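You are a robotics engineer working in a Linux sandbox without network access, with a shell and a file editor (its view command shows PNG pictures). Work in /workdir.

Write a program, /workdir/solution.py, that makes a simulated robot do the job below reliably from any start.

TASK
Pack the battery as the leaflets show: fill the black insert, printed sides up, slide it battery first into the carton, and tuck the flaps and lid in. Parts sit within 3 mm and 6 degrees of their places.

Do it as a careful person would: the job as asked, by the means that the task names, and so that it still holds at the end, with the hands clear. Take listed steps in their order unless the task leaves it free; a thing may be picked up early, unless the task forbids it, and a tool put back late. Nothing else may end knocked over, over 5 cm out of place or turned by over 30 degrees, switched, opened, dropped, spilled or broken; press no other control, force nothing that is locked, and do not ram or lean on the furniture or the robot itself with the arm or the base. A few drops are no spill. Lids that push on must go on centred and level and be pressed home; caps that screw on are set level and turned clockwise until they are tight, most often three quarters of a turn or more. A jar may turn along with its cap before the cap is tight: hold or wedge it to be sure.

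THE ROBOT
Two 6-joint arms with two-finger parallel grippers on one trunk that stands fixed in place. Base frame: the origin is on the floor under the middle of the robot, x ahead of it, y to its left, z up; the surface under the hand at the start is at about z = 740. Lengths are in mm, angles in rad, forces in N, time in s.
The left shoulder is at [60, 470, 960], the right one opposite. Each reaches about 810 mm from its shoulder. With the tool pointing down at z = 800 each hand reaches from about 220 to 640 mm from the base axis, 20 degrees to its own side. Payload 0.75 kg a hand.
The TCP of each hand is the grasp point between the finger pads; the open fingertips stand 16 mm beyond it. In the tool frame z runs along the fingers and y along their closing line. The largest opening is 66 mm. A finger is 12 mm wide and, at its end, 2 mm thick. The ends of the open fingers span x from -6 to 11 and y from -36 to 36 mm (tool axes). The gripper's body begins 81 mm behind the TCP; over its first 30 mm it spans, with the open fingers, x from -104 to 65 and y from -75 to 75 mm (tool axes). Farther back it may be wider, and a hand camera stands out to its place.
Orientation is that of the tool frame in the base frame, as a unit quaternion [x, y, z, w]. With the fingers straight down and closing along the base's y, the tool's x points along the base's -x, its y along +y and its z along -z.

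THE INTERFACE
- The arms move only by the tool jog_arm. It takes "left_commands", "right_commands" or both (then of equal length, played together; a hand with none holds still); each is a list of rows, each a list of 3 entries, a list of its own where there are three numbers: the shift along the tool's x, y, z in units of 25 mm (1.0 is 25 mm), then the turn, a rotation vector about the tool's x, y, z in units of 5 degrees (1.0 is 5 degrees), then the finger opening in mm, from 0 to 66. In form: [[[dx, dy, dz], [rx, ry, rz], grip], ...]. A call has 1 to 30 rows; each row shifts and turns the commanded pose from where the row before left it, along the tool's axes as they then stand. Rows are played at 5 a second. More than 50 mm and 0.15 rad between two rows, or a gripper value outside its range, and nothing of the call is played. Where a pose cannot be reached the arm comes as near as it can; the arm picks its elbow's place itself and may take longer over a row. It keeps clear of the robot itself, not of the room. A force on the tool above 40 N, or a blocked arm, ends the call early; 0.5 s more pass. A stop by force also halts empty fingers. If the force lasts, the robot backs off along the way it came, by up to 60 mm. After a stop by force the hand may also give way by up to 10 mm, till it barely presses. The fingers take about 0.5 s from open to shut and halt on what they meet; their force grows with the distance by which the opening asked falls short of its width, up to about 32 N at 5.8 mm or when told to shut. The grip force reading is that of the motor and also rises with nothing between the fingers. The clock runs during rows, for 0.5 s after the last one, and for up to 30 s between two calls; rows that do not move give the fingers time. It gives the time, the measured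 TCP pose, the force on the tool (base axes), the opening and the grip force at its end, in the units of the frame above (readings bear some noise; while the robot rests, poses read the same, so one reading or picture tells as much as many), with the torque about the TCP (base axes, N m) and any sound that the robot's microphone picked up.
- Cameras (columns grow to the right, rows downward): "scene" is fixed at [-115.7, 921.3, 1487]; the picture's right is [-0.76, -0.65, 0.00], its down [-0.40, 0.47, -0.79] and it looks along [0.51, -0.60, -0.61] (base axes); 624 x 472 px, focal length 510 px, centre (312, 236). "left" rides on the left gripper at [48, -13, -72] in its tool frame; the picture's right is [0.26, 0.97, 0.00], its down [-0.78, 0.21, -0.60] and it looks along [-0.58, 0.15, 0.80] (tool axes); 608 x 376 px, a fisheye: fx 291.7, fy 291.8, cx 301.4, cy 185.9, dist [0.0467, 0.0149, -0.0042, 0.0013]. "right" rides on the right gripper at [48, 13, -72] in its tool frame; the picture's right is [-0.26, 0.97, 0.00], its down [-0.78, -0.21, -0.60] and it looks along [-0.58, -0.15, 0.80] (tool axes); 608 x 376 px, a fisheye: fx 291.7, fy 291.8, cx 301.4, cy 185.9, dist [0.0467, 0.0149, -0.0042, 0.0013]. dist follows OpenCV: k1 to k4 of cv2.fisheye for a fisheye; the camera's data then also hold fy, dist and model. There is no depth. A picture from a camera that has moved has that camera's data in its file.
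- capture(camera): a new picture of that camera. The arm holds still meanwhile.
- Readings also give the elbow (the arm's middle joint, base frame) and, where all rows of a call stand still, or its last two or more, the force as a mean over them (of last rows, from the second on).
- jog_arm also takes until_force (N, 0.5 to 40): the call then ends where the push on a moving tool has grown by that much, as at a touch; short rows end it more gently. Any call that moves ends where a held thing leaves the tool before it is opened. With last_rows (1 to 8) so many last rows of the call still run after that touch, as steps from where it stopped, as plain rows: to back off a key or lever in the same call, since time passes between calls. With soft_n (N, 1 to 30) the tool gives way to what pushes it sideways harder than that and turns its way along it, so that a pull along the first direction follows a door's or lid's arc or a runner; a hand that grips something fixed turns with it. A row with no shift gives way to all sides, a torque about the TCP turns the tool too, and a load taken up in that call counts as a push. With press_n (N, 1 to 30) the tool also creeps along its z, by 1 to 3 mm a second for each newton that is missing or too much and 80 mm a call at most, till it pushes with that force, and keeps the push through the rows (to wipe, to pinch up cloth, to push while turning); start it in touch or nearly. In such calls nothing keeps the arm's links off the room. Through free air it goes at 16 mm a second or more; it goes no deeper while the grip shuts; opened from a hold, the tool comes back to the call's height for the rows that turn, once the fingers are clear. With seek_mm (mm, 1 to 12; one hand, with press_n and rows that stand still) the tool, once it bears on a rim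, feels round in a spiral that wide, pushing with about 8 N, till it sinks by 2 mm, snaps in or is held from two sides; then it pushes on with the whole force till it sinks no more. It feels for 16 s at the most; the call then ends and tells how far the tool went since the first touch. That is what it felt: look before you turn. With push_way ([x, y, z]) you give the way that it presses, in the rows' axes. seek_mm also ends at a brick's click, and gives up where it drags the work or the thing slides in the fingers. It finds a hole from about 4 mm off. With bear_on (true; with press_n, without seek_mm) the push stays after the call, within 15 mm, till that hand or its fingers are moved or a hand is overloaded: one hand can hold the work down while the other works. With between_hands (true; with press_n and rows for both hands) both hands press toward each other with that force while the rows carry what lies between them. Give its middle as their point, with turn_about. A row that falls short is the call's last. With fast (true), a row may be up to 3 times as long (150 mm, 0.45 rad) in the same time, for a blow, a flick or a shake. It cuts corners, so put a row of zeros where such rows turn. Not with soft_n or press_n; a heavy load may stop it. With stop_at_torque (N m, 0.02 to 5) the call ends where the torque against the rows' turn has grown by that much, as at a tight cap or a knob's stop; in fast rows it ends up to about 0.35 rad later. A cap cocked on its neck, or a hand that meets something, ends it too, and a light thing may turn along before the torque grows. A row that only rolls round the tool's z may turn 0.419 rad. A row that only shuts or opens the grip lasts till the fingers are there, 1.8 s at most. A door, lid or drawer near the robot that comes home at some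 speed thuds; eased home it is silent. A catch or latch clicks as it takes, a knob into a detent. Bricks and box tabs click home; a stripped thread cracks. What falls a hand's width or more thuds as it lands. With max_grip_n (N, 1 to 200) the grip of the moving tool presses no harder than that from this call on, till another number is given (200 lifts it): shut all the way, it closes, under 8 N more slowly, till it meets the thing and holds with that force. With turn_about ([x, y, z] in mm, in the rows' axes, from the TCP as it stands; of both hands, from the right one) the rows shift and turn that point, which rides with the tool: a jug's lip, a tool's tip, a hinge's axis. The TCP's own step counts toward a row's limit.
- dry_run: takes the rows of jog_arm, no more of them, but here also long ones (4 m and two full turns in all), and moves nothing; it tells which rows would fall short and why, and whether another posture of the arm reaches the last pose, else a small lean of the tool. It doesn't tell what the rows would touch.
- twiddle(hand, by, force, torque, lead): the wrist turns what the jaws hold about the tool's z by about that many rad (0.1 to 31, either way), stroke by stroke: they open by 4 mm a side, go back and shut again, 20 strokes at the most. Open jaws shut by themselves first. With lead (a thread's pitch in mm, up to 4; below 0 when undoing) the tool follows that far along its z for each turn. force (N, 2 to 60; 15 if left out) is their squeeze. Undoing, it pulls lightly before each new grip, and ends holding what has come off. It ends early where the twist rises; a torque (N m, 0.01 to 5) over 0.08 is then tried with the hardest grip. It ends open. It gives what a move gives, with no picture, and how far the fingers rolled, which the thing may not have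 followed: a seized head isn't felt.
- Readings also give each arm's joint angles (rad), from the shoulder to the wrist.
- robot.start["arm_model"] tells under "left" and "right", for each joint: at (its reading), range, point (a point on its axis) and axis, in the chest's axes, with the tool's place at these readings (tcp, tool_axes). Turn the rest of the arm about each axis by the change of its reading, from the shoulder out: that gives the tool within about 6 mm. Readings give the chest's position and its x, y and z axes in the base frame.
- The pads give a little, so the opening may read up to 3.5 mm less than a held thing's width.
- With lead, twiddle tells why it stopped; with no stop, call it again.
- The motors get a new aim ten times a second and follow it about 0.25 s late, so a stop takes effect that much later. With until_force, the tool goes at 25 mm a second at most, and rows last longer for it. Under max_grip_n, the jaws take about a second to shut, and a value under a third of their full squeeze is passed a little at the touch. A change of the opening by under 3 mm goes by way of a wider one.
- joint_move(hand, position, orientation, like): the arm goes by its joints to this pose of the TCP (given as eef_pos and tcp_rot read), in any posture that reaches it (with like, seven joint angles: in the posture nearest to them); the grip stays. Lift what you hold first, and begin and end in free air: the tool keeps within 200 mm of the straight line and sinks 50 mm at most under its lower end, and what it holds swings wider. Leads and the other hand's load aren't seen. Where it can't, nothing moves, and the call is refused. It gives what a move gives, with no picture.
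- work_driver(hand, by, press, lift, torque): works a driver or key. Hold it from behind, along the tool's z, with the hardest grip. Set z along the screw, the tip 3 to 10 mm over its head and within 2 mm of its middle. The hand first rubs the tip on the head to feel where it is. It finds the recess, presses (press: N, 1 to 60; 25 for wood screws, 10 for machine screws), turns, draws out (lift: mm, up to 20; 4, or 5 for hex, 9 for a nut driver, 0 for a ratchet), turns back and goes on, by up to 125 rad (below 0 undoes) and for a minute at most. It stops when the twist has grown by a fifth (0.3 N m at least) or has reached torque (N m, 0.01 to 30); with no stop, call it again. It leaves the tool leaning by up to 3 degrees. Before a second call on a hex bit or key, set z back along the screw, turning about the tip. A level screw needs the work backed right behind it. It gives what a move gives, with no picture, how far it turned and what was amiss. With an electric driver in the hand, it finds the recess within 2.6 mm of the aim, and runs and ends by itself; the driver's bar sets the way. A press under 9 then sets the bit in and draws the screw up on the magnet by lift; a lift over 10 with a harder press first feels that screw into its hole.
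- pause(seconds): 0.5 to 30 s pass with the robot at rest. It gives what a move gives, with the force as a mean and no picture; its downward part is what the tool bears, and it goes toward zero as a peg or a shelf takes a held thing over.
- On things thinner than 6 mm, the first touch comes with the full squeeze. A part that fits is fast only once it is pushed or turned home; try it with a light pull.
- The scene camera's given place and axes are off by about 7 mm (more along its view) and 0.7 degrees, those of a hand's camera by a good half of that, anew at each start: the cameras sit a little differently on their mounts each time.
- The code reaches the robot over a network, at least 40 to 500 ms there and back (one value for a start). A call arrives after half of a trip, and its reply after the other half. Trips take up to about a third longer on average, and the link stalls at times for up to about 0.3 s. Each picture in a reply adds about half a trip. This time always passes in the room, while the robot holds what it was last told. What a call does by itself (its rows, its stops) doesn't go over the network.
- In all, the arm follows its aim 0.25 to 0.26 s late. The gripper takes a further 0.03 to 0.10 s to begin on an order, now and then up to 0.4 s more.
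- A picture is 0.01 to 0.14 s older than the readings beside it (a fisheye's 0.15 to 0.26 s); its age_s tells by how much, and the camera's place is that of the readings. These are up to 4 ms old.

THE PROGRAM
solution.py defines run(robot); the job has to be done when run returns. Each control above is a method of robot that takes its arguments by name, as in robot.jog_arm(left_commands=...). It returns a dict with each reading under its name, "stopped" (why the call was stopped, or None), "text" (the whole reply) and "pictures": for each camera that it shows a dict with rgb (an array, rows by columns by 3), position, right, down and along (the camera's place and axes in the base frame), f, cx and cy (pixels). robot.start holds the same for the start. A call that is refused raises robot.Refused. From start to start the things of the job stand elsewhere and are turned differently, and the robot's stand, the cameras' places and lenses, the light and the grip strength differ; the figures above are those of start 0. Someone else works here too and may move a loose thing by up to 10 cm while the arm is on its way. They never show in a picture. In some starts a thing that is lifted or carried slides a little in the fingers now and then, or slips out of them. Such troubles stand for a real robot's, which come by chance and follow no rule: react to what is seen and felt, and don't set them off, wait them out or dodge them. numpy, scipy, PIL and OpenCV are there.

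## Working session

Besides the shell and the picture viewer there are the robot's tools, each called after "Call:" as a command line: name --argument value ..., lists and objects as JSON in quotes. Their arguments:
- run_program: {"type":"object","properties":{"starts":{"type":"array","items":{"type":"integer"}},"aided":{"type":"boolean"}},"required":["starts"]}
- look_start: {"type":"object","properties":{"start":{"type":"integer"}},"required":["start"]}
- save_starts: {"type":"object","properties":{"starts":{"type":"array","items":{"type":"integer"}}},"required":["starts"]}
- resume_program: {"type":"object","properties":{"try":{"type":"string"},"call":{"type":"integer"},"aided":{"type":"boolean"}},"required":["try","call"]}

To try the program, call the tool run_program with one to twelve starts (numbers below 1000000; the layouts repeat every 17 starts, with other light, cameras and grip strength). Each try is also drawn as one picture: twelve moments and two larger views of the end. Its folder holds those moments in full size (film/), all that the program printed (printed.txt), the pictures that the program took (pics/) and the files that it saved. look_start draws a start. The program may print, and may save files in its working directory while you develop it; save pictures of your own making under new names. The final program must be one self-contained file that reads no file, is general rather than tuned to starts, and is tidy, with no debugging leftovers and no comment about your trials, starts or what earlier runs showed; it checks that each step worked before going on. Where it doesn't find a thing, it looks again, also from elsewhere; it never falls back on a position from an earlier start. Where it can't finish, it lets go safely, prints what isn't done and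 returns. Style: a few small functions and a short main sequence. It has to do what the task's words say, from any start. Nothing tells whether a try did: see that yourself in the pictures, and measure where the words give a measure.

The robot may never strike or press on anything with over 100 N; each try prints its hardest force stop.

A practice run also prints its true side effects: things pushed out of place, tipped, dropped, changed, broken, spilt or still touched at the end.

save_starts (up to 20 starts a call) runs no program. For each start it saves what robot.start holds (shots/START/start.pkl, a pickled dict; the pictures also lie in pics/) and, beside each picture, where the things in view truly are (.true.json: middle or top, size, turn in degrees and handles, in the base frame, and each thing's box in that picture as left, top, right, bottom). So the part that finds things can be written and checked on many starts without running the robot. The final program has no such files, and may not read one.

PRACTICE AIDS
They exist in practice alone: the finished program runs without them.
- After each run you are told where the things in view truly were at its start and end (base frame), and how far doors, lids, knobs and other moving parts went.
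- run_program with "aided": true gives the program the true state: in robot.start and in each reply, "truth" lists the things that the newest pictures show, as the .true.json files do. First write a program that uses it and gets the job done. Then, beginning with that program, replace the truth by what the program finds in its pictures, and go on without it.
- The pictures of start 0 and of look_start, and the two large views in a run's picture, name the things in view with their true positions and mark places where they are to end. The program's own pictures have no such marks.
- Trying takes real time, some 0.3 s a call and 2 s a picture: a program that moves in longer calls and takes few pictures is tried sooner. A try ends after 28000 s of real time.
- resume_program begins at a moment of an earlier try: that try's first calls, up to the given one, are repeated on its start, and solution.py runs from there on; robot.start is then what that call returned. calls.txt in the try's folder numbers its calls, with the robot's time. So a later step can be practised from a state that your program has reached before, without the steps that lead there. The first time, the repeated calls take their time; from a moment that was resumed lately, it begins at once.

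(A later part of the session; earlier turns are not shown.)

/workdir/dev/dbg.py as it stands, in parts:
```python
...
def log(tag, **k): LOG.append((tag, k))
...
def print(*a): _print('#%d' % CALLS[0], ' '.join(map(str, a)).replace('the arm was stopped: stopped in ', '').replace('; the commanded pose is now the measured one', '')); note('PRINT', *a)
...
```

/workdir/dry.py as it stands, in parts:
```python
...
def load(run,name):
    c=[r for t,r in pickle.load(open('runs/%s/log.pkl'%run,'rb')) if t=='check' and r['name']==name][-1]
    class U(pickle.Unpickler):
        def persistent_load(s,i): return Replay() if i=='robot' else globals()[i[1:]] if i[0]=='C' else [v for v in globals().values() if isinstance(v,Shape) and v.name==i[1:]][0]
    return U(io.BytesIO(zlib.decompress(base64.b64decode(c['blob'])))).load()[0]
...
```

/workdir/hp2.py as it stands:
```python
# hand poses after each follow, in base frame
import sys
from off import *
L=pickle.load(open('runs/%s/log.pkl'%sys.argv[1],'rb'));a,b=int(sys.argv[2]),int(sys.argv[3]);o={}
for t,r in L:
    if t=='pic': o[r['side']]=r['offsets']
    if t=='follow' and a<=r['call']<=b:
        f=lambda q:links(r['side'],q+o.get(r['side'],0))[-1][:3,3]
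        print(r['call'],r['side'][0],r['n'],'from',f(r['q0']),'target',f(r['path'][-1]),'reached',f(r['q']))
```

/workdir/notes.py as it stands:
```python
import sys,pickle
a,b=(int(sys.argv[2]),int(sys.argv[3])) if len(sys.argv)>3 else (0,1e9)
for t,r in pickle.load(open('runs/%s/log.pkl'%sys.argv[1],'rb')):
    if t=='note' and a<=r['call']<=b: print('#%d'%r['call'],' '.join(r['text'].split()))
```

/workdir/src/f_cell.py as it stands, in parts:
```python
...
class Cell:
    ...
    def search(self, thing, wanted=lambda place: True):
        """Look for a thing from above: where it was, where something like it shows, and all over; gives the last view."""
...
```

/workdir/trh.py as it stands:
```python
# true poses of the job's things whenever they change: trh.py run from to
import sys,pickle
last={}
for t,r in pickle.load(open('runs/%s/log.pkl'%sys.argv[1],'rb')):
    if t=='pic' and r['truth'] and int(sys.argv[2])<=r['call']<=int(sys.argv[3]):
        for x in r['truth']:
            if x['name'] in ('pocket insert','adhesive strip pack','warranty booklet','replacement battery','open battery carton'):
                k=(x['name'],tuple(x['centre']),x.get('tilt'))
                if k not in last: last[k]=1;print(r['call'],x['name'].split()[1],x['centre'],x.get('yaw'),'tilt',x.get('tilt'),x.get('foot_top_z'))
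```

```bash
cd /workdir; cat > gr.py <<'E'
import sys,glob,pickle,re,numpy as np
rows={}
for d in sorted(sum([glob.glob('runs/%s_start*'%a) for a in sys.argv[1:]],[])):
    N=[r for t,r in pickle.load(open(d+'/log.pkl','rb')) if t=='note']
    for i,r in enumerate(N):
        if r['text'].startswith('GRASP'):
            v=[np.array(x.split(),float) for x in re.findall(r'\[([^\]]*)\]',r['text'])]
            f=np.array(re.findall(r'\[([^\]]*)\]',N[i-1]['text'])[0].split(),float)
            h=N[i+1]['text'];hv=[np.array(x.split(),float) for x in re.findall(r'\[([^\]]*)\]',h)]
            w=r['text'].split();name=w[2]
            end=[n['text'] for n in N[i+1:i+22] if n['text'].startswith(('misfit','PRINT','GRASP'))][:1]
            rows.setdefault(name,[]).append('%s#%d %s p%.0f plan %.1f miss %.1f rise %.1f seen %s %s | %s'%(d[5:].replace('start',''),r['call'],w[1][0],v[1][4],v[1][2],v[2][2]-v[1][2]-f[2],f[2],'%.1f'%(hv[1][2]-v[1][2]) if h.startswith('hold') else '-',re.findall(r'w [\d.]+',N[i-1]['text'])[0],' '.join(end[0].split()).replace('misfit ','').replace('strip pack','').replace('booklet','').replace('battery','')[:60] if end and not end[0].startswith('GRASP') else ''))
for n,v in rows.items(): print(n,*v,sep='\n  ')
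E
python3 gr.py 036 046
```

```text
insert
  036_11#41 r p10 plan 10.0 miss -2.0 rise 2.0 seen -1.1 w 16.0 | 
  036_11#185 l p5 plan 9.6 miss 1.9 rise -0.0 seen 1.9 w 16.1 | PRINT The  is packed.
  036_13#37 l p20 plan 10.8 miss -1.1 rise 0.3 seen -0.9 w 16.2 | PRINT Trying again: the insert has turned in the fingers
  036_13#61 l p-10 plan 10.0 miss -0.1 rise 0.2 seen -0.1 w 16.0 | 
  036_13#236 l p5 plan 9.6 miss 1.4 rise -0.0 seen 1.7 w 16.3 | 
  036_14#27 l p10 plan 10.0 miss -0.1 rise -0.1 seen -0.7 w 16.2 | 
  036_14#156 l p5 plan 9.6 miss 0.8 rise 1.0 seen 1.0 w 16.2 | PRINT Trying again: the arm was stopped: stopped in row 8 (l
  036_14#190 l p5 plan 9.6 miss -0.2 rise 0.6 seen 0.1 w 16.0 | PRINT Trying again: the carton is not where it was
  036_3#38 l p10 plan 10.0 miss 0.2 rise 1.2 seen 1.3 w 15.7 | 
  036_4#42 l p10 plan 10.0 miss -0.4 rise 0.0 seen -0.2 w 16.2 | 
  036_4#257 l p5 plan 9.6 miss 1.6 rise 0.0 seen 1.3 w 16.1 | PRINT Trying again: the carton is not where it was
  036_8#39 l p10 plan 10.0 miss 0.2 rise 0.7 seen 0.3 w 16.0 | 
  036_8#190 l p5 plan 9.6 miss 0.7 rise -0.0 seen 0.9 w 16.1 | PRINT The  is packed.
  046_17#24 l p0 plan 9.2 miss 0.5 rise 0.0 seen 0.1 w 16.4 | 
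  046_17#154 l p5 plan 9.6 miss 1.6 rise 0.3 seen 1.4 w 16.3 | 
  046_17#186 l p5 plan 9.6 miss 0.1 rise 0.0 seen 1.4 w 13.6 | PRINT Trying again: the lid is not tucked in
  046_18#139 l p10 plan 10.0 miss 1.4 rise 0.3 seen 1.2 w 15.8 | 
  046_18#277 l p5 plan 9.6 miss 3.9 rise 1.1 seen 5.0 w 10.8 | PRINT Trying again: the insert is not held
  046_18#331 l p5 plan 9.6 miss 3.2 rise 0.5 seen - w 16.2 | PRINT Trying again: the arm was stopped: stopped in row 4 (l
  046_18#376 l p5 plan 9.6 miss 1.0 rise 0.8 seen 1.3 w 16.1 | 
  046_18#408 l p5 plan 9.6 miss -1.8 rise -0.0 seen 0.7 w 13.6 | PRINT Trying again: the lid is not tucked in
  046_19#41 l p10 plan 10.0 miss 0.4 rise -0.1 seen -0.6 w 16.0 | 
  046_19#197 l p5 plan 9.6 miss 1.9 rise 0.1 seen 1.2 w 15.9 | 
  046_19#227 l p5 plan 9.6 miss 1.1 rise 0.0 seen 1.6 w 13.3 | PRINT Trying again: the lid is not tucked in
  046_22#150 l p5 plan 9.6 miss 1.3 rise 0.0 seen 1.6 w 16.1 | 
  046_22#180 l p5 plan 9.6 miss 0.6 rise 0.4 seen 1.6 w 13.3 | PRINT The  is packed.
  046_23#33 l p10 plan 10.0 miss -0.5 rise 0.7 seen -0.3 w 16.0 | 
  046_23#184 l p5 plan 9.6 miss 1.8 rise -0.0 seen 1.2 w 15.8 | PRINT Trying again: the insert catches in the carton's mouth
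  046_23#258 l p5 plan 9.6 miss 2.2 rise -0.5 seen 1.6 w 16.0 | PRINT Trying again: the insert catches in the carton's mouth
  046_23#329 l p5 plan 9.6 miss 1.4 rise -0.2 seen 1.1 w 15.9 | PRINT Trying again: the insert catches in the carton's mouth
  046_23#419 l p5 plan 9.6 miss 1.8 rise -0.0 seen 1.7 w 16.0 | PRINT Trying again: the insert catches in the carton's mouth
  046_23#496 l p5 plan 9.6 miss 1.9 rise 0.1 seen 1.2 w 16.1 | PRINT Trying again: the arm was stopped: stopped in row 6 (l
  046_24#37 l p-10 plan 10.0 miss -0.4 rise -0.1 seen -0.5 w 16.1 | 
  046_24#235 l p5 plan 9.6 miss 1.1 rise -0.6 seen 1.5 w 15.6 | 
  046_24#269 l p5 plan 9.6 miss -0.0 rise 0.3 seen 1.5 w 13.0 | PRINT The  is packed.
  046_26#36 l p0 plan 9.2 miss 1.1 rise -0.6 seen 0.7 w 16.1 | 
  046_26#209 l p5 plan 9.6 miss 2.2 rise -0.0 seen 1.5 w 15.8 | 
  046_26#238 l p5 plan 9.6 miss -0.9 rise 0.8 seen 1.3 w 13.6 | PRINT The  is packed.
  046_29#26 l p10 plan 10.0 miss 2.2 rise 0.0 seen 1.7 w 15.7 | 
  046_29#178 l p5 plan 9.6 miss 0.8 rise 0.9 seen 1.5 w 15.9 | 
  046_29#207 l p5 plan 9.6 miss -0.9 rise 0.0 seen 1.1 w 13.5 | PRINT The  is packed.
strip
  036_11#63 l p33 plan 1.4 miss 2.9 rise 0.1 seen 1.9 w 47.3 |  True [ 0.07 0.66 0. -0.31 -1.2 -0.25] 1.00 146/146
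  036_11#88 l p27 plan 1.0 miss 0.0 rise 0.5 seen 0.2 w 25.4 |  True [ 2.31 -0.07 0.01 -2.16 -0.21 1.58] 0.94 135/146
  036_13#88 l p10 plan -0.4 miss -0.0 rise 0.7 seen 0.9 w 25.2 |  True [ 0.34 0.98 0. -0.34 0.46 -0.05] 1.00 146/146
  036_13#115 l p10 plan -0.4 miss -1.2 rise 0.2 seen -1.3 w 25.5 |  True [-0.87 -1.18 0. -0.79 0.48 -0.08] 1.00 146/146
  036_14#45 l p10 plan -0.4 miss -0.5 rise 0.8 seen 0.1 w 25.5 |  True [-0.11 -0.29 -0. 0.08 0.52 0.12] 1.00 146/146
  036_14#71 l p10 plan -0.4 miss -0.8 rise 0.5 seen -0.1 w 25.3 |  True [ 0.98 -0.46 -0. -1.21 -0.15 -0.89] 1.00 146/146
  036_3#67 l p20 plan 0.4 miss 1.3 rise -1.6 seen -0.9 w 25.1 |  True [-0.22 0.11 -0. 0.27 -0.06 1.72] 1.00 146/146
  036_3#98 r p10 plan -0.4 miss 0.1 rise 0.6 seen 0.2 w 25.5 | PRINT Trying again: the arm was stopped: stopped in row 11 (
  036_3#127 l p10 plan 2.8 miss 0.6 rise -0.0 seen 0.5 w 20.7 | PRINT Trying again: the  is not held
  036_4#64 l p10 plan -0.4 miss -0.1 rise -0.1 seen -0.2 w 25.3 |  True [-0.76 0.78 0. -0.49 0.52 -0.13] 1.00 146/146
  036_4#87 l p10 plan -0.4 miss -1.0 rise 0.5 seen -0.2 w 25.3 |  True [ 0.52 -0.15 -0. -0.97 -0.1 -0.06] 1.00 146/146
  036_8#59 l p10 plan -0.4 miss -0.9 rise 0.0 seen -0.6 w 25.4 |  True [ 0.5 0.69 -0. 0.54 0.18 -0.24] 1.00 146/146
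  036_8#81 l p10 plan -0.4 miss 0.9 rise -0.0 seen 0.6 w 25.6 |  True [ 0.3 0.02 -0. -0.07 0.09 0.43] 1.00 146/146
  046_17#45 l p10 plan -0.4 miss -1.9 rise 1.6 seen -1.7 w 25.8 |  True [-0.16 -0.62 0. -0.07 -1.18 0.14] 1.00 146/146
  046_17#70 l p10 plan -0.4 miss 0.3 rise 0.8 seen 0.7 w 25.3 |  True [-0.03 -0.29 0. -0.5 -1.26 -0.03] 1.00 146/146
  046_18#52 r p20 plan 0.4 miss 2.0 rise 0.3 seen 2.3 w 20.0 | PRINT Trying again: the  is not held
  046_18#77 r p20 plan 0.4 miss 0.6 rise 0.6 seen 1.6 w 25.5 |  True [-0.61 -0.46 0. 0.3 -1.16 -0.34] 1.00 146/146
  046_18#102 r p10 plan -0.4 miss 1.3 rise 0.1 seen 0.9 w 25.2 |  False [ 1.69 -0.18 -0. -0.61 8.33 0.45] 0.57 82/146
  046_18#163 l p10 plan 0.0 miss 1.4 rise -0.1 seen 0.6 w 25.7 |  True [-0.86 -0.53 0. -1.15 0.73 0.09] 1.00 146/146
  046_19#66 r p20 plan 0.4 miss 1.1 rise 1.4 seen 1.5 w 25.5 |  True [-0.28 0.32 -0. 0.24 -0.6 -0.23] 1.00 146/146
  046_19#93 r p10 plan -0.4 miss 1.3 rise 0.6 seen 2.0 w 25.3 |  True [-0.32 -0.06 0. -0.75 -0.94 -0.39] 1.00 146/146
  046_22#27 l p10 plan -0.4 miss -1.3 rise 1.0 seen 0.2 w 25.4 |  True [ 0.59 0.73 -0. -0.43 -0.13 -0.12] 1.00 146/146
  046_22#57 l p10 plan -0.4 miss -2.0 rise 0.0 seen -1.6 w 25.5 |  True [ 0.08 -0.8 0. -0.5 -1.29 -0.31] 1.00 146/146
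  046_23#51 l p10 plan -0.4 miss 1.1 rise -3.9 seen -2.8 w 25.4 |  True [ 0.47 0.43 -0. 0.1 0.15 -0.14] 1.00 146/146
  046_23#76 l p10 plan -0.4 miss -0.4 rise 0.1 seen -1.2 w 25.3 |  True [ 0.22 0.58 -0. 0.74 -0.03 -0.34] 1.00 146/146
  046_24#56 l p10 plan -0.4 miss 1.3 rise 2.6 seen 3.9 w 19.4 | PRINT Trying again: the  is not held
  046_24#72 l p10 plan -0.4 miss 0.3 rise 0.6 seen 1.1 w 25.4 |  True [ 0.31 0.31 -0. -0.16 -0.35 0.16] 1.00 146/146
  046_24#92 l p10 plan -0.4 miss -1.1 rise 0.0 seen -1.0 w 25.3 |  True [ 0.16 -0.03 0. -0.9 0.47 0.07] 1.00 146/146
  046_26#63 l p20 plan 0.4 miss -4.2 rise 0.3 seen -3.2 w 25.5 |  True [ 0.26 -0.43 -0. 0.12 -0.06 -0.24] 1.00 146/146
  046_26#97 l p10 plan -0.4 miss -0.3 rise 0.1 seen 0.1 w 25.4 |  True [-0.37 -0.35 -0. -0.6 0.24 0.19] 1.00 146/146
  046_29#46 l p10 plan -0.4 miss 2.0 rise 0.3 seen 2.3 w 19.8 | PRINT Trying again: the  is not held
  046_29#65 l p10 plan -0.4 miss -2.2 rise 0.6 seen -1.2 w 25.3 |  True [ 0.63 0.25 0. 0.13 0.19 -0.22] 1.00 146/146
  046_29#86 l p10 plan -0.4 miss -1.1 rise 0.6 seen 0.0 w 25.3 |  True [-0.05 0.13 0. -0.94 0.75 0.48] 1.00 146/146
booklet
  036_11#116 l p33 plan 1.6 miss 0.0 rise 0.7 seen 1.1 w 55.3 |  True [-0.95 -0.06 0. 0.99 -0.31 -0.26] 0.98 162/164
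  036_13#151 r p0 plan -1.0 miss 1.2 rise 0.5 seen 1.4 w 55.5 |  True [-0.32 -0.05 0.01 0.52 0.94 0.12] 0.95 150/161
  036_14#96 l p20 plan 0.6 miss -0.2 rise -0.2 seen -1.2 w 55.5 |  True [ 0.38 -0.15 -0.01 0.31 0.5 0.2 ] 0.99 162/164
  036_3#150 r p0 plan -1.0 miss -0.5 rise 0.0 seen -1.3 w 55.5 |  True [ 0.22 -0.47 0.01 -0.42 0.08 0.23] 0.98 162/164
  036_4#120 l p10 plan -0.2 miss 1.4 rise 0.7 seen 1.0 w 55.3 | PRINT Trying again: the insert is not where it was
  036_4#155 l p10 plan -0.2 miss 0.7 rise 0.5 seen -0.7 w 55.7 | PRINT Trying again: the insert is not where it was
  036_4#191 l p10 plan -0.2 miss -0.5 rise 0.5 seen -0.5 w 55.4 |  True [ 0.31 0.71 0. 0.34 -0.12 -0.09] 0.99 161/162
  036_8#122 r p10 plan -0.2 miss 0.1 rise -0.6 seen -0.2 w 55.4 |  True [ 0.69 0.01 -0.01 -0.18 -0.56 0.22] 0.99 162/164
  046_17#98 l p10 plan -0.2 miss 0.5 rise 0.1 seen 0.2 w 55.4 |  True [-0.35 -0.18 -0. -0.09 0.31 0.06] 0.98 160/164
  046_18#189 r p10 plan -0.2 miss -0.3 rise 1.0 seen -0.1 w 55.1 |  False [ 0.47 1.49 0. 1.9 0.99 -0.46] 0.63 120/164
  046_19#125 r p10 plan -0.2 miss 0.2 rise -0.1 seen -0.2 w 55.2 |  False [-3.69 -0.62 0.01 -5.65 3.25 0.96] 0.73 119/164
  046_22#83 l p-10 plan -0.2 miss 2.9 rise -0.8 seen 2.1 w 55.5 |  True [ 0.27 0.7 0.01 0.06 -0.19 0.03] 0.99 146/148
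  046_23#108 r p0 plan -1.0 miss -0.6 rise 1.1 seen -0.6 w 55.6 |  True [-0.44 0.15 -0.01 0.04 -0.21 -0.12] 0.98 161/164
  046_24#129 r p10 plan -0.2 miss -2.4 rise -0.3 seen -1.4 w 55.3 |  False [-2.78 -0.72 0.01 -6.12 3.92 0.09] 0.74 125/164
  046_26#131 r p0 plan -1.0 miss 0.6 rise -0.5 seen -0.8 w 55.2 |  True [ 0.56 0.36 -0.01 0.09 -0.13 -0.04] 0.97 159/164
  046_29#113 l p27 plan 1.2 miss -1.0 rise 1.9 seen -0.3 w 55.3 |  True [-0.83 0.56 0.02 0.12 -1.03 0.67] 0.98 161/164
battery
  036_11#144 l p10 plan 0.3 miss -0.3 rise 0.0 seen -0.6 w 36.4 |  True [-0.49 -0.22 0. 0.5 0.18 -0.71] 0.87 74/95
  036_13#190 l p10 plan 0.3 miss -0.0 rise -0.1 seen 0.2 w 36.3 |  True [-0.4 -0.22 0. -1.01 -1.68 -0.12] 0.84 79/95
  036_14#117 l p10 plan 0.3 miss -0.2 rise 1.1 seen 0.0 w 36.3 |  True [-0.15 0.31 0. -0.91 -1.92 -0.32] 0.82 77/95
  036_3#175 l p10 plan 0.3 miss -1.4 rise 1.1 seen -0.3 w 36.3 | PRINT Trying again: the arm was stopped: stopped in row 12 (
  036_3#192 l p10 plan 6.9 miss 1.3 rise 0.4 seen 1.8 w 31.0 | PRINT Trying again: the  is not held
  036_3#219 l p10 plan 7.3 miss 0.9 rise -0.3 seen 0.7 w 31.2 | PRINT Trying again: the  is not held
  036_3#237 l p10 plan 6.7 miss 1.8 rise 0.6 seen 2.4 w 31.1 | PRINT Trying again: the  is not held
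  036_3#255 l p10 plan 6.5 miss 1.8 rise -0.5 seen 1.2 w 30.5 | PRINT Trying again: the  is not held
  036_3#281 l p10 plan 2.7 miss 2.3 rise 0.9 seen 3.2 w 30.7 | PRINT Trying again: the  is not held
  036_3#304 l p10 plan 6.6 miss 0.2 rise 0.5 seen 0.7 w 30.8 | PRINT Trying again: the  is not held
  036_3#328 l p10 plan 6.6 miss 1.3 rise 0.9 seen 2.2 w 30.8 | PRINT Not done: load carton (the  is not held)
  036_4#212 l p10 plan 0.3 miss 0.8 rise -0.1 seen 0.5 w 36.0 |  True [ 0.08 0.97 0. -1.35 -1.95 -0.41] 0.84 75/93
  036_8#151 l p10 plan 0.3 miss -0.6 rise 0.3 seen -1.0 w 36.0 |  True [-0.53 -0.2 0. -0.53 -1.81 -0.2 ] 0.85 79/95
  046_17#119 l p10 plan 0.3 miss -0.3 rise 0.4 seen 0.6 w 36.3 |  True [ 0.16 0.24 0. -1.08 -1.75 -0.24] 0.84 78/95
  046_18#232 l p10 plan 0.3 miss -1.5 rise 1.4 seen -0.2 w 36.2 |  True [-0.82 -1.2 0. 0.35 1.48 -0.01] 0.86 74/95
  046_19#161 l p10 plan 0.3 miss 2.4 rise 0.8 seen 1.5 w 36.1 |  True [-0.57 -0.49 0. 0.52 2.41 -0.85] 0.86 74/95
  046_22#110 l p10 plan 0.3 miss -0.4 rise -0.1 seen -0.2 w 36.3 |  True [-0.36 -0.32 0. -1.36 -2.04 0.29] 0.81 75/95
  046_23#140 l p10 plan 0.3 miss 1.1 rise 0.8 seen 1.3 w 36.3 |  True [-0.52 -0.53 0. -0.91 -1.63 -0.08] 0.86 79/95
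  046_24#170 l p10 plan 0.3 miss -0.8 rise 0.4 seen 0.2 w 35.9 | PRINT Trying again: the arm was stopped: stopped in row 10 (
  046_24#192 l p10 plan 0.7 miss 3.7 rise -0.2 seen 2.2 w 35.8 |  True [-0.86 0.14 0. 0.49 0.24 -0.48] 0.89 80/95
  046_26#170 l p10 plan 0.3 miss -1.5 rise -0.5 seen -1.5 w 36.4 |  True [ 1. 0.56 0. -0.81 -1.93 -0.5 ] 0.84 80/95
  046_29#137 l p10 plan 0.3 miss -0.7 rise -0.4 seen -1.4 w 36.4 |  True [-0.05 0.98 0. -0.96 -1.69 -0.12] 0.84 79/95
```

```bash
cd /workdir; for a in "18 186 212" "19 122 144" "24 126 148"; do set -- $a; python3 notes.py 046_start$1 $2 $3| cut -c1-200; python3 trh.py 046_start$1 $2 $3 | grep -E "booklet|insert";  python3 hp2.py 046_start$1 $(($2+8)) $3; done
```

```text
#186 track r booklet True 0.97 160/164 [-0.53 -1.18 0.12 0.15 -0.05 0. ]
#187 settle 0 [ 0.19 -0.44 0.27] [-0.01 -0.05 -0.1 ]
#189 fingers (50, 10) w 55.1 [0.06 0.49 1.04] F 9.3
#189 GRASP right booklet level [ 484.78 -129.99 760.6 -0. -0.01 -88.11] grip [ 0. 0. -0.17 0. 10. -90. ] got [0. 0.61 0.57]
#191 hold booklet w 55.1 0.89 128/142 [-0.03 0.22 0.86 0.78 0.07 -0.04] hand [ 0.03 0.39 -0.3 -0.13 9.31 -90.02]
#193 hold booklet w 55.1 0.94 137/142 [-0.01 0.09 0.13 0.09 0.09 -0.08] hand [ 0.04 0.3 -0.43 -0.04 9.23 -89.92]
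#193 track r insert True 0.94 102/106 [-0.82 -0.59 -1.4 -0.07 -0.2 0.02]
#195 hold booklet w 55.1 0.97 139/142 [-0. 0. -0.02 -0.03 0.01 -0.01] hand [ 0.05 0.29 -0.41 -0.03 9.25 -89.91]
#195 track r insert True 1.00 137/137 [-0.09 -0.25 0.63 0.16 0.05 0.14]
#205 settle 9 [1.57 0.21 1.04] [-0.02 0.5 0.22]
#206 fingers (60.1,) w 60.2 [-0.77 -0.83 -0.14] F 0.0
#208 fingers (66,) w 66.2 [-0.66 -0.65 0.42] F 0.1
#209 track r insert True 0.95 195/200 [-0.46 -0.05 0.28 0.15 -0.03 0.06]
#209 misfit booklet False [ 0.47 1.49 0. 1.9 0.99 -0.46] 0.63 120/164
#212 fingers (66,) w 66.2 [-0.03 -0.1 0.58] F 0.1
#212 PRINT Trying again: the booklet does not lie in its pocket
186 insert [357.0, 65.0, 747.0] -89.0 tilt 0 [740.0, 754.0]
186 booklet [487.0, -132.0, 761.0] -88.0 tilt 0 [760.0, 763.0]
191 booklet [488.0, -130.0, 776.0] -88.0 tilt 1 [774.0, 778.0]
193 booklet [379.0, 13.0, 785.0] -89.0 tilt 1 [783.0, 787.0]
195 booklet [357.0, 15.0, 765.0] -89.0 tilt 1 [762.0, 767.0]
209 booklet [360.0, 15.0, 752.0] -88.0 tilt 5 [747.0, 757.0]
194 r 2 from [375.75  15.08 782.74] target [356.44  16.79 762.2 ] reached [355.12  17.35 762.6 ]
196 r 3 from [355.9   17.32 763.71] target [357.05  16.89 755.84] reached [355.12  16.16 756.99]
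197 r 1 from [355.12  16.16 756.99] target [357.05  16.89 755.84] reached [356.97  18.03 758.43]
198 r 1 from [356.97  18.03 758.43] target [357.05  16.89 755.84] reached [357.42  18.39 754.64]
199 r 1 from [357.42  18.39 754.64] target [357.05  16.89 755.84] reached [357.42  17.62 756.66]
200 r 1 from [357.42  17.62 756.66] target [357.05  16.89 755.84] reached [357.13  17.23 755.55]
207 r 5 from [357.84  16.27 756.73] target [357.84  16.25 781.73] reached [358.45  15.9  781.96]
210 r 2 from [357.94  15.02 781.88] target [354.64  15.11 801.61] reached [354.55  15.9  803.93]
#123 settle 7 [ 0.38 0.54 -1.04] [-0.21 0.22 -0.09]
#125 fingers (50, 10) w 55.2 [-0.42 -0.49 -0.08] F 8.4
#125 GRASP right booklet level [ 480.28 -114.48 760.65 -0.01 -0.02 -92.62] grip [ 0. 0. -0.17 0. 10. -90. ] got [-0. -1.02 -0.01]
#127 hold booklet w 55.2 0.86 131/143 [-0.01 1.46 0.32 -0.18 -0.76 -0.1 ] hand [ 0.01 -2.49 -0.34 -0.8 10.21 -90.16]
#129 hold booklet w 55.2 0.94 136/143 [ 0.01 0.08 0.22 0.2 0. -0.05] hand [ 0. -2.57 -0.55 -0.8 10. -90.11]
#129 track r insert True 0.99 109/110 [ 1.36 -0.59 0.07 -0.07 -0.12 -0.49]
#131 hold booklet w 55.2 0.94 136/143 [ 0. -0.01 -0.04 -0.05 -0. -0. ] hand [ -0. -2.57 -0.51 -0.8 10.05 -90.11]
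#131 track r insert True 1.00 116/116 [-0.43 1.15 0.19 -0.1 0.02 0.19]
#137 settle 5 [ 0.09 0.02 -0.64] [-0.19 -0.34 -0.43]
#138 fingers (60.2,) w 60.5 [-0.37 -0.12 1.02] F 0.0
#140 fingers (66,) w 65.9 [-0.25 -0.55 -0.61] F 0.1
#141 track r insert True 0.82 175/194 [ 2.85 -0.75 -0.3 -0.14 -0.19 0.05]
#141 misfit booklet False [-3.69 -0.62 0.01 -5.65 3.25 0.96] 0.73 119/164
#144 fingers (66,) w 65.9 [ 0. -0. 1.14] F 0.1
#144 PRINT Trying again: the booklet does not lie in its pocket
127 insert [341.0, 95.0, 747.0] -93.0 tilt 0 [740.0, 754.0]
127 booklet [481.0, -114.0, 777.0] -93.0 tilt 0 [775.0, 779.0]
129 booklet [356.0, 46.0, 787.0] -93.0 tilt 1 [785.0, 789.0]
131 booklet [336.0, 46.0, 764.0] -93.0 tilt 1 [762.0, 766.0]
141 insert [341.0, 93.0, 747.0] -93.0 tilt 0 [740.0, 754.0]
141 booklet [338.0, 45.0, 752.0] -94.0 tilt 6 [747.0, 757.0]
130 r 2 from [354.2   45.53 785.92] target [336.78  44.74 764.03] reached [334.61  46.5  763.62]
132 r 3 from [334.65  46.99 763.42] target [337.99  45.52 756.14] reached [336.91  46.58 756.87]
133 r 1 from [336.91  46.58 756.87] target [337.99  45.52 756.14] reached [336.92  45.28 755.4 ]
134 r 1 from [336.92  45.28 755.4 ] target [337.99  45.52 756.14] reached [339.91  44.37 755.85]
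139 r 5 from [337.71  45.42 756.53] target [337.7   45.4  781.54] reached [337.6   47.05 783.48]
142 r 2 from [336.26  46.55 782.58] target [332.95  46.3  802.3 ] reached [333.88  43.7  801.97]
#127 settle 3 [0.17 0.47 0.58] [-0.08 0.07 0.07]
#129 fingers (50, 10) w 55.3 [-0.18 -0.83 -0.27] F 9.3
#129 GRASP right booklet level [452.73 -33.93 760.09 0.01 0. -87.45] grip [ 0. 0. -0.17 0. 10. -90. ] got [-0. 0.36 -2.8 ]
#131 hold booklet w 55.3 0.89 131/142 [-0.15 -0.51 -1.19 -0.4 0.05 0.04] hand [ 0.15 0.88 -1.6 0.02 10.63 -90.05]
#133 hold booklet w 55.3 0.96 136/142 [ 0.04 0.06 0.09 0.1 0.15 -0.07] hand [ 0.11 0.82 -1.69 0.17 10.52 -89.95]
#133 track r insert True 1.00 103/103 [ 1.41 -0.81 -1.5 -0.18 -0.2 -0.06]
#135 hold booklet w 55.3 0.95 136/142 [-0. 0.01 -0.02 -0.01 0.01 0.01] hand [ 0.12 0.81 -1.67 0.18 10.54 -89.96]
#135 track r insert True 1.00 119/119 [-1.12 0.98 0.83 -0.04 0.14 0.11]
#141 settle 5 [1.07 1.32 0.3 ] [-0.35 0.2 -0.31]
#142 fingers (60.3,) w 60.4 [-0.64 1.16 0.06] F 0.1
#144 fingers (66,) w 65.9 [0. 0. 0.] F 0.1
#145 track r insert True 0.72 154/183 [ 0.72 0.2 -0.01 -0.04 -0. -0.14]
#145 misfit booklet False [-2.78 -0.72 0.01 -6.12 3.92 0.09] 0.74 125/164
#148 fingers (66,) w 65.9 [-0.17 -0.39 -0.03] F 0.0
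#148 PRINT Trying again: the booklet does not lie in its pocket
131 insert [335.0, 10.0, 747.0] -87.0 tilt 0 [740.0, 754.0]
131 booklet [458.0, -33.0, 774.0] -87.0 tilt 0 [772.0, 776.0]
133 booklet [356.0, -37.0, 788.0] -88.0 tilt 1 [786.0, 790.0]
135 booklet [337.0, -42.0, 766.0] -87.0 tilt 0 [764.0, 768.0]
145 booklet [337.0, -39.0, 752.0] -89.0 tilt 6 [747.0, 757.0]
134 r 2 from [352.66 -37.28 783.88] target [333.23 -40.71 762.24] reached [333.5  -42.17 762.45]
136 r 3 from [334.79 -40.4  763.6 ] target [335.41 -37.87 756.19] reached [336.11 -38.93 756.39]
143 r 5 from [335.84 -35.39 756.55] target [335.81 -35.42 781.61] reached [337.13 -35.59 784.15]
146 r 2 from [336.01 -36.7  783.29] target [332.13 -37.17 802.9 ] reached [331.61 -36.52 804.34]
```

```bash
cd /workdir; cat > jq.py <<'E'
import sys,pickle,re,numpy as np
np.set_printoptions(precision=1,suppress=True,linewidth=200)
run,side,a,b=sys.argv[1],sys.argv[2],int(sys.argv[3]),int(sys.argv[4]);q0=None
for t,r in pickle.load(open('runs/%s/log.pkl'%run,'rb')):
    if t=='call' and a<=r['call']<=b:
        g=lambda k:np.array(eval(re.search(side+'_'+k+r': (.*)',r['text']).group(1)))
        q=g('joint angles')[[0,1,3,4,5,6]]
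        print(r['call'],g('eef_pos'),(q-q0)*1000 if q0 is not None else q,g('wrist_force'));q0=q
E
python3 jq.py 046_start18 right 196 207; python3 jq.py 046_start24 right 135 143;  python3 jq.py 046_start19 right 131 139; for d in runs/046_*; do python3 notes.py $(basename $d) | grep settle; done | awk '{gsub(/[\[\]]/,"");print $3, ($4>0.5||$4<-0.5||$5>0.5||$5<-0.5)}' | sort | uniq -c
```

```text
196 [349.4  18.7 769.7] [ 1.1  0.9  1.1 -0.2  1.1 -2.1] [-5.5 -9.3 -0.6]
197 [350.8  20.6 771.1] [-2.  2. -9.  2.  0. -5.] [-3.4 -4.3  0.7]
198 [351.5  20.9 768.1] [ 0.  7.  0. -2. -9.  0.] [ 2.   2.8 -1.7]
199 [351.2  20.4 769.3] [ 0. -7.  7. -2. -1.  6.] [ 6.  11.2 -2.9]
200 [351.2  20.1 768.6] [ 0.  0.  4.  0. -4. -1.] [ 2.3  5.8 -2.6]
201 [351.   19.8 768.6] [0. 0. 0. 2. 2. 0.] [ 1.5  3.3 -1.8]
202 [350.6  19.1 768.8] [ 0.  0.  0.  0.  3. -2.] [-0.7 -0.9 -1.4]
203 [350.6  19.2 769.4] [ 0.  0. -4.  0.  6. -2.] [-5.1 -9.5 -0.9]
204 [352.9  20.2 770. ] [ 0.  0.  0. -9. -9.  2.] [ 1.8  3.  -0.8]
205 [352.6  20.1 770. ] [0. 0. 0. 0. 2. 0.] [ 1.8  3.  -1.6]
206 [351.9  18.9 769.6] [ 0.  0.  0.  2.  5. -2.] [-3.3 -5.7 -0.1]
207 [352.5  18.9 794.9] [  0. -44.  -3.   0.  44. -10.] [ 2.2  3.  -1.9]
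136 [331.5 -38.6 772.4] [ 1.1  0.7  1.5 -0.2  0.9 -2. ] [-0.9 -2.5 -0.5]
137 [331.9 -36.8 772.5] [ 0.  0.  0.  2. -9.  2.] [ 2.   3.6 -2.4]
138 [329.6 -37.  772.1] [ 0.  0.  0. 14.  5. -5.] [ 2.   1.3 -1.9]
139 [330.6 -38.6 772.3] [  0.   0.   0. -11.   7.   2.] [-1.2 -4.9  0. ]
140 [331.3 -38.  772.5] [ 0.  0.  0. -3. -3.  3.] [ 0.6 -0.2 -0.9]
141 [331.6 -36.1 772.4] [  0.   0.   0.   1. -11.   0.] [ 3.2  5.3 -1.7]
142 [331.8 -35.3 772.5] [ 2.  0.  0.  0. -3.  0.] [ 1.   2.4 -0.1]
143 [332.1 -36.  799.7] [ -2. -56.   0.   7.  47. -16.] [ 2.5  4.8 -0.2]
132 [327.9  49.2 771.3] [ 1.2  1.   0.9 -0.2  1.1 -1.8] [-1.8 -3.4 -1.3]
133 [327.7  48.4 770.2] [-1.  0.  5.  0. -2.  0.] [-4.  -7.1 -1. ]
134 [330.9  47.9 770.9] [-4.  0. -1. -4. -1.  2.] [ 5.3 10.2 -1.4]
135 [328.1  49.1 770.6] [ 0.  0.  0. 18. -2. -2.] [ 0.2  1.2 -1.8]
136 [329.6  48.7 770.8] [  0.   0.   0. -11.   0.   2.] [ 2.1  3.2 -1.4]
137 [329.   48.9 770.7] [0. 0. 0. 4. 0. 0.] [ 1.2  2.  -0.9]
138 [328.6  48.9 771.5] [ 0.  0. -4.  2.  7.  0.] [-2.9 -8.4 -0.7]
139 [328.8  49.8 798.5] [  0. -43.  -9.   7.  44.  -9.] [ 4.7 11.4 -2.3]
     10 0 0
      3 0 1
     10 1 0
      4 1 1
      2 10 0
      2 10 1
      2 11 0
      1 12 0
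      1 13 0
      2 13 1
     14 2 0
      5 2 1
      8 3 0
      5 3 1
      4 4 0
      4 4 1
      8 5 0
     10 5 1
      2 6 0
      6 6 1
      4 7 0
      4 7 1
      3 8 1
      2 9 0
      2 9 1
```

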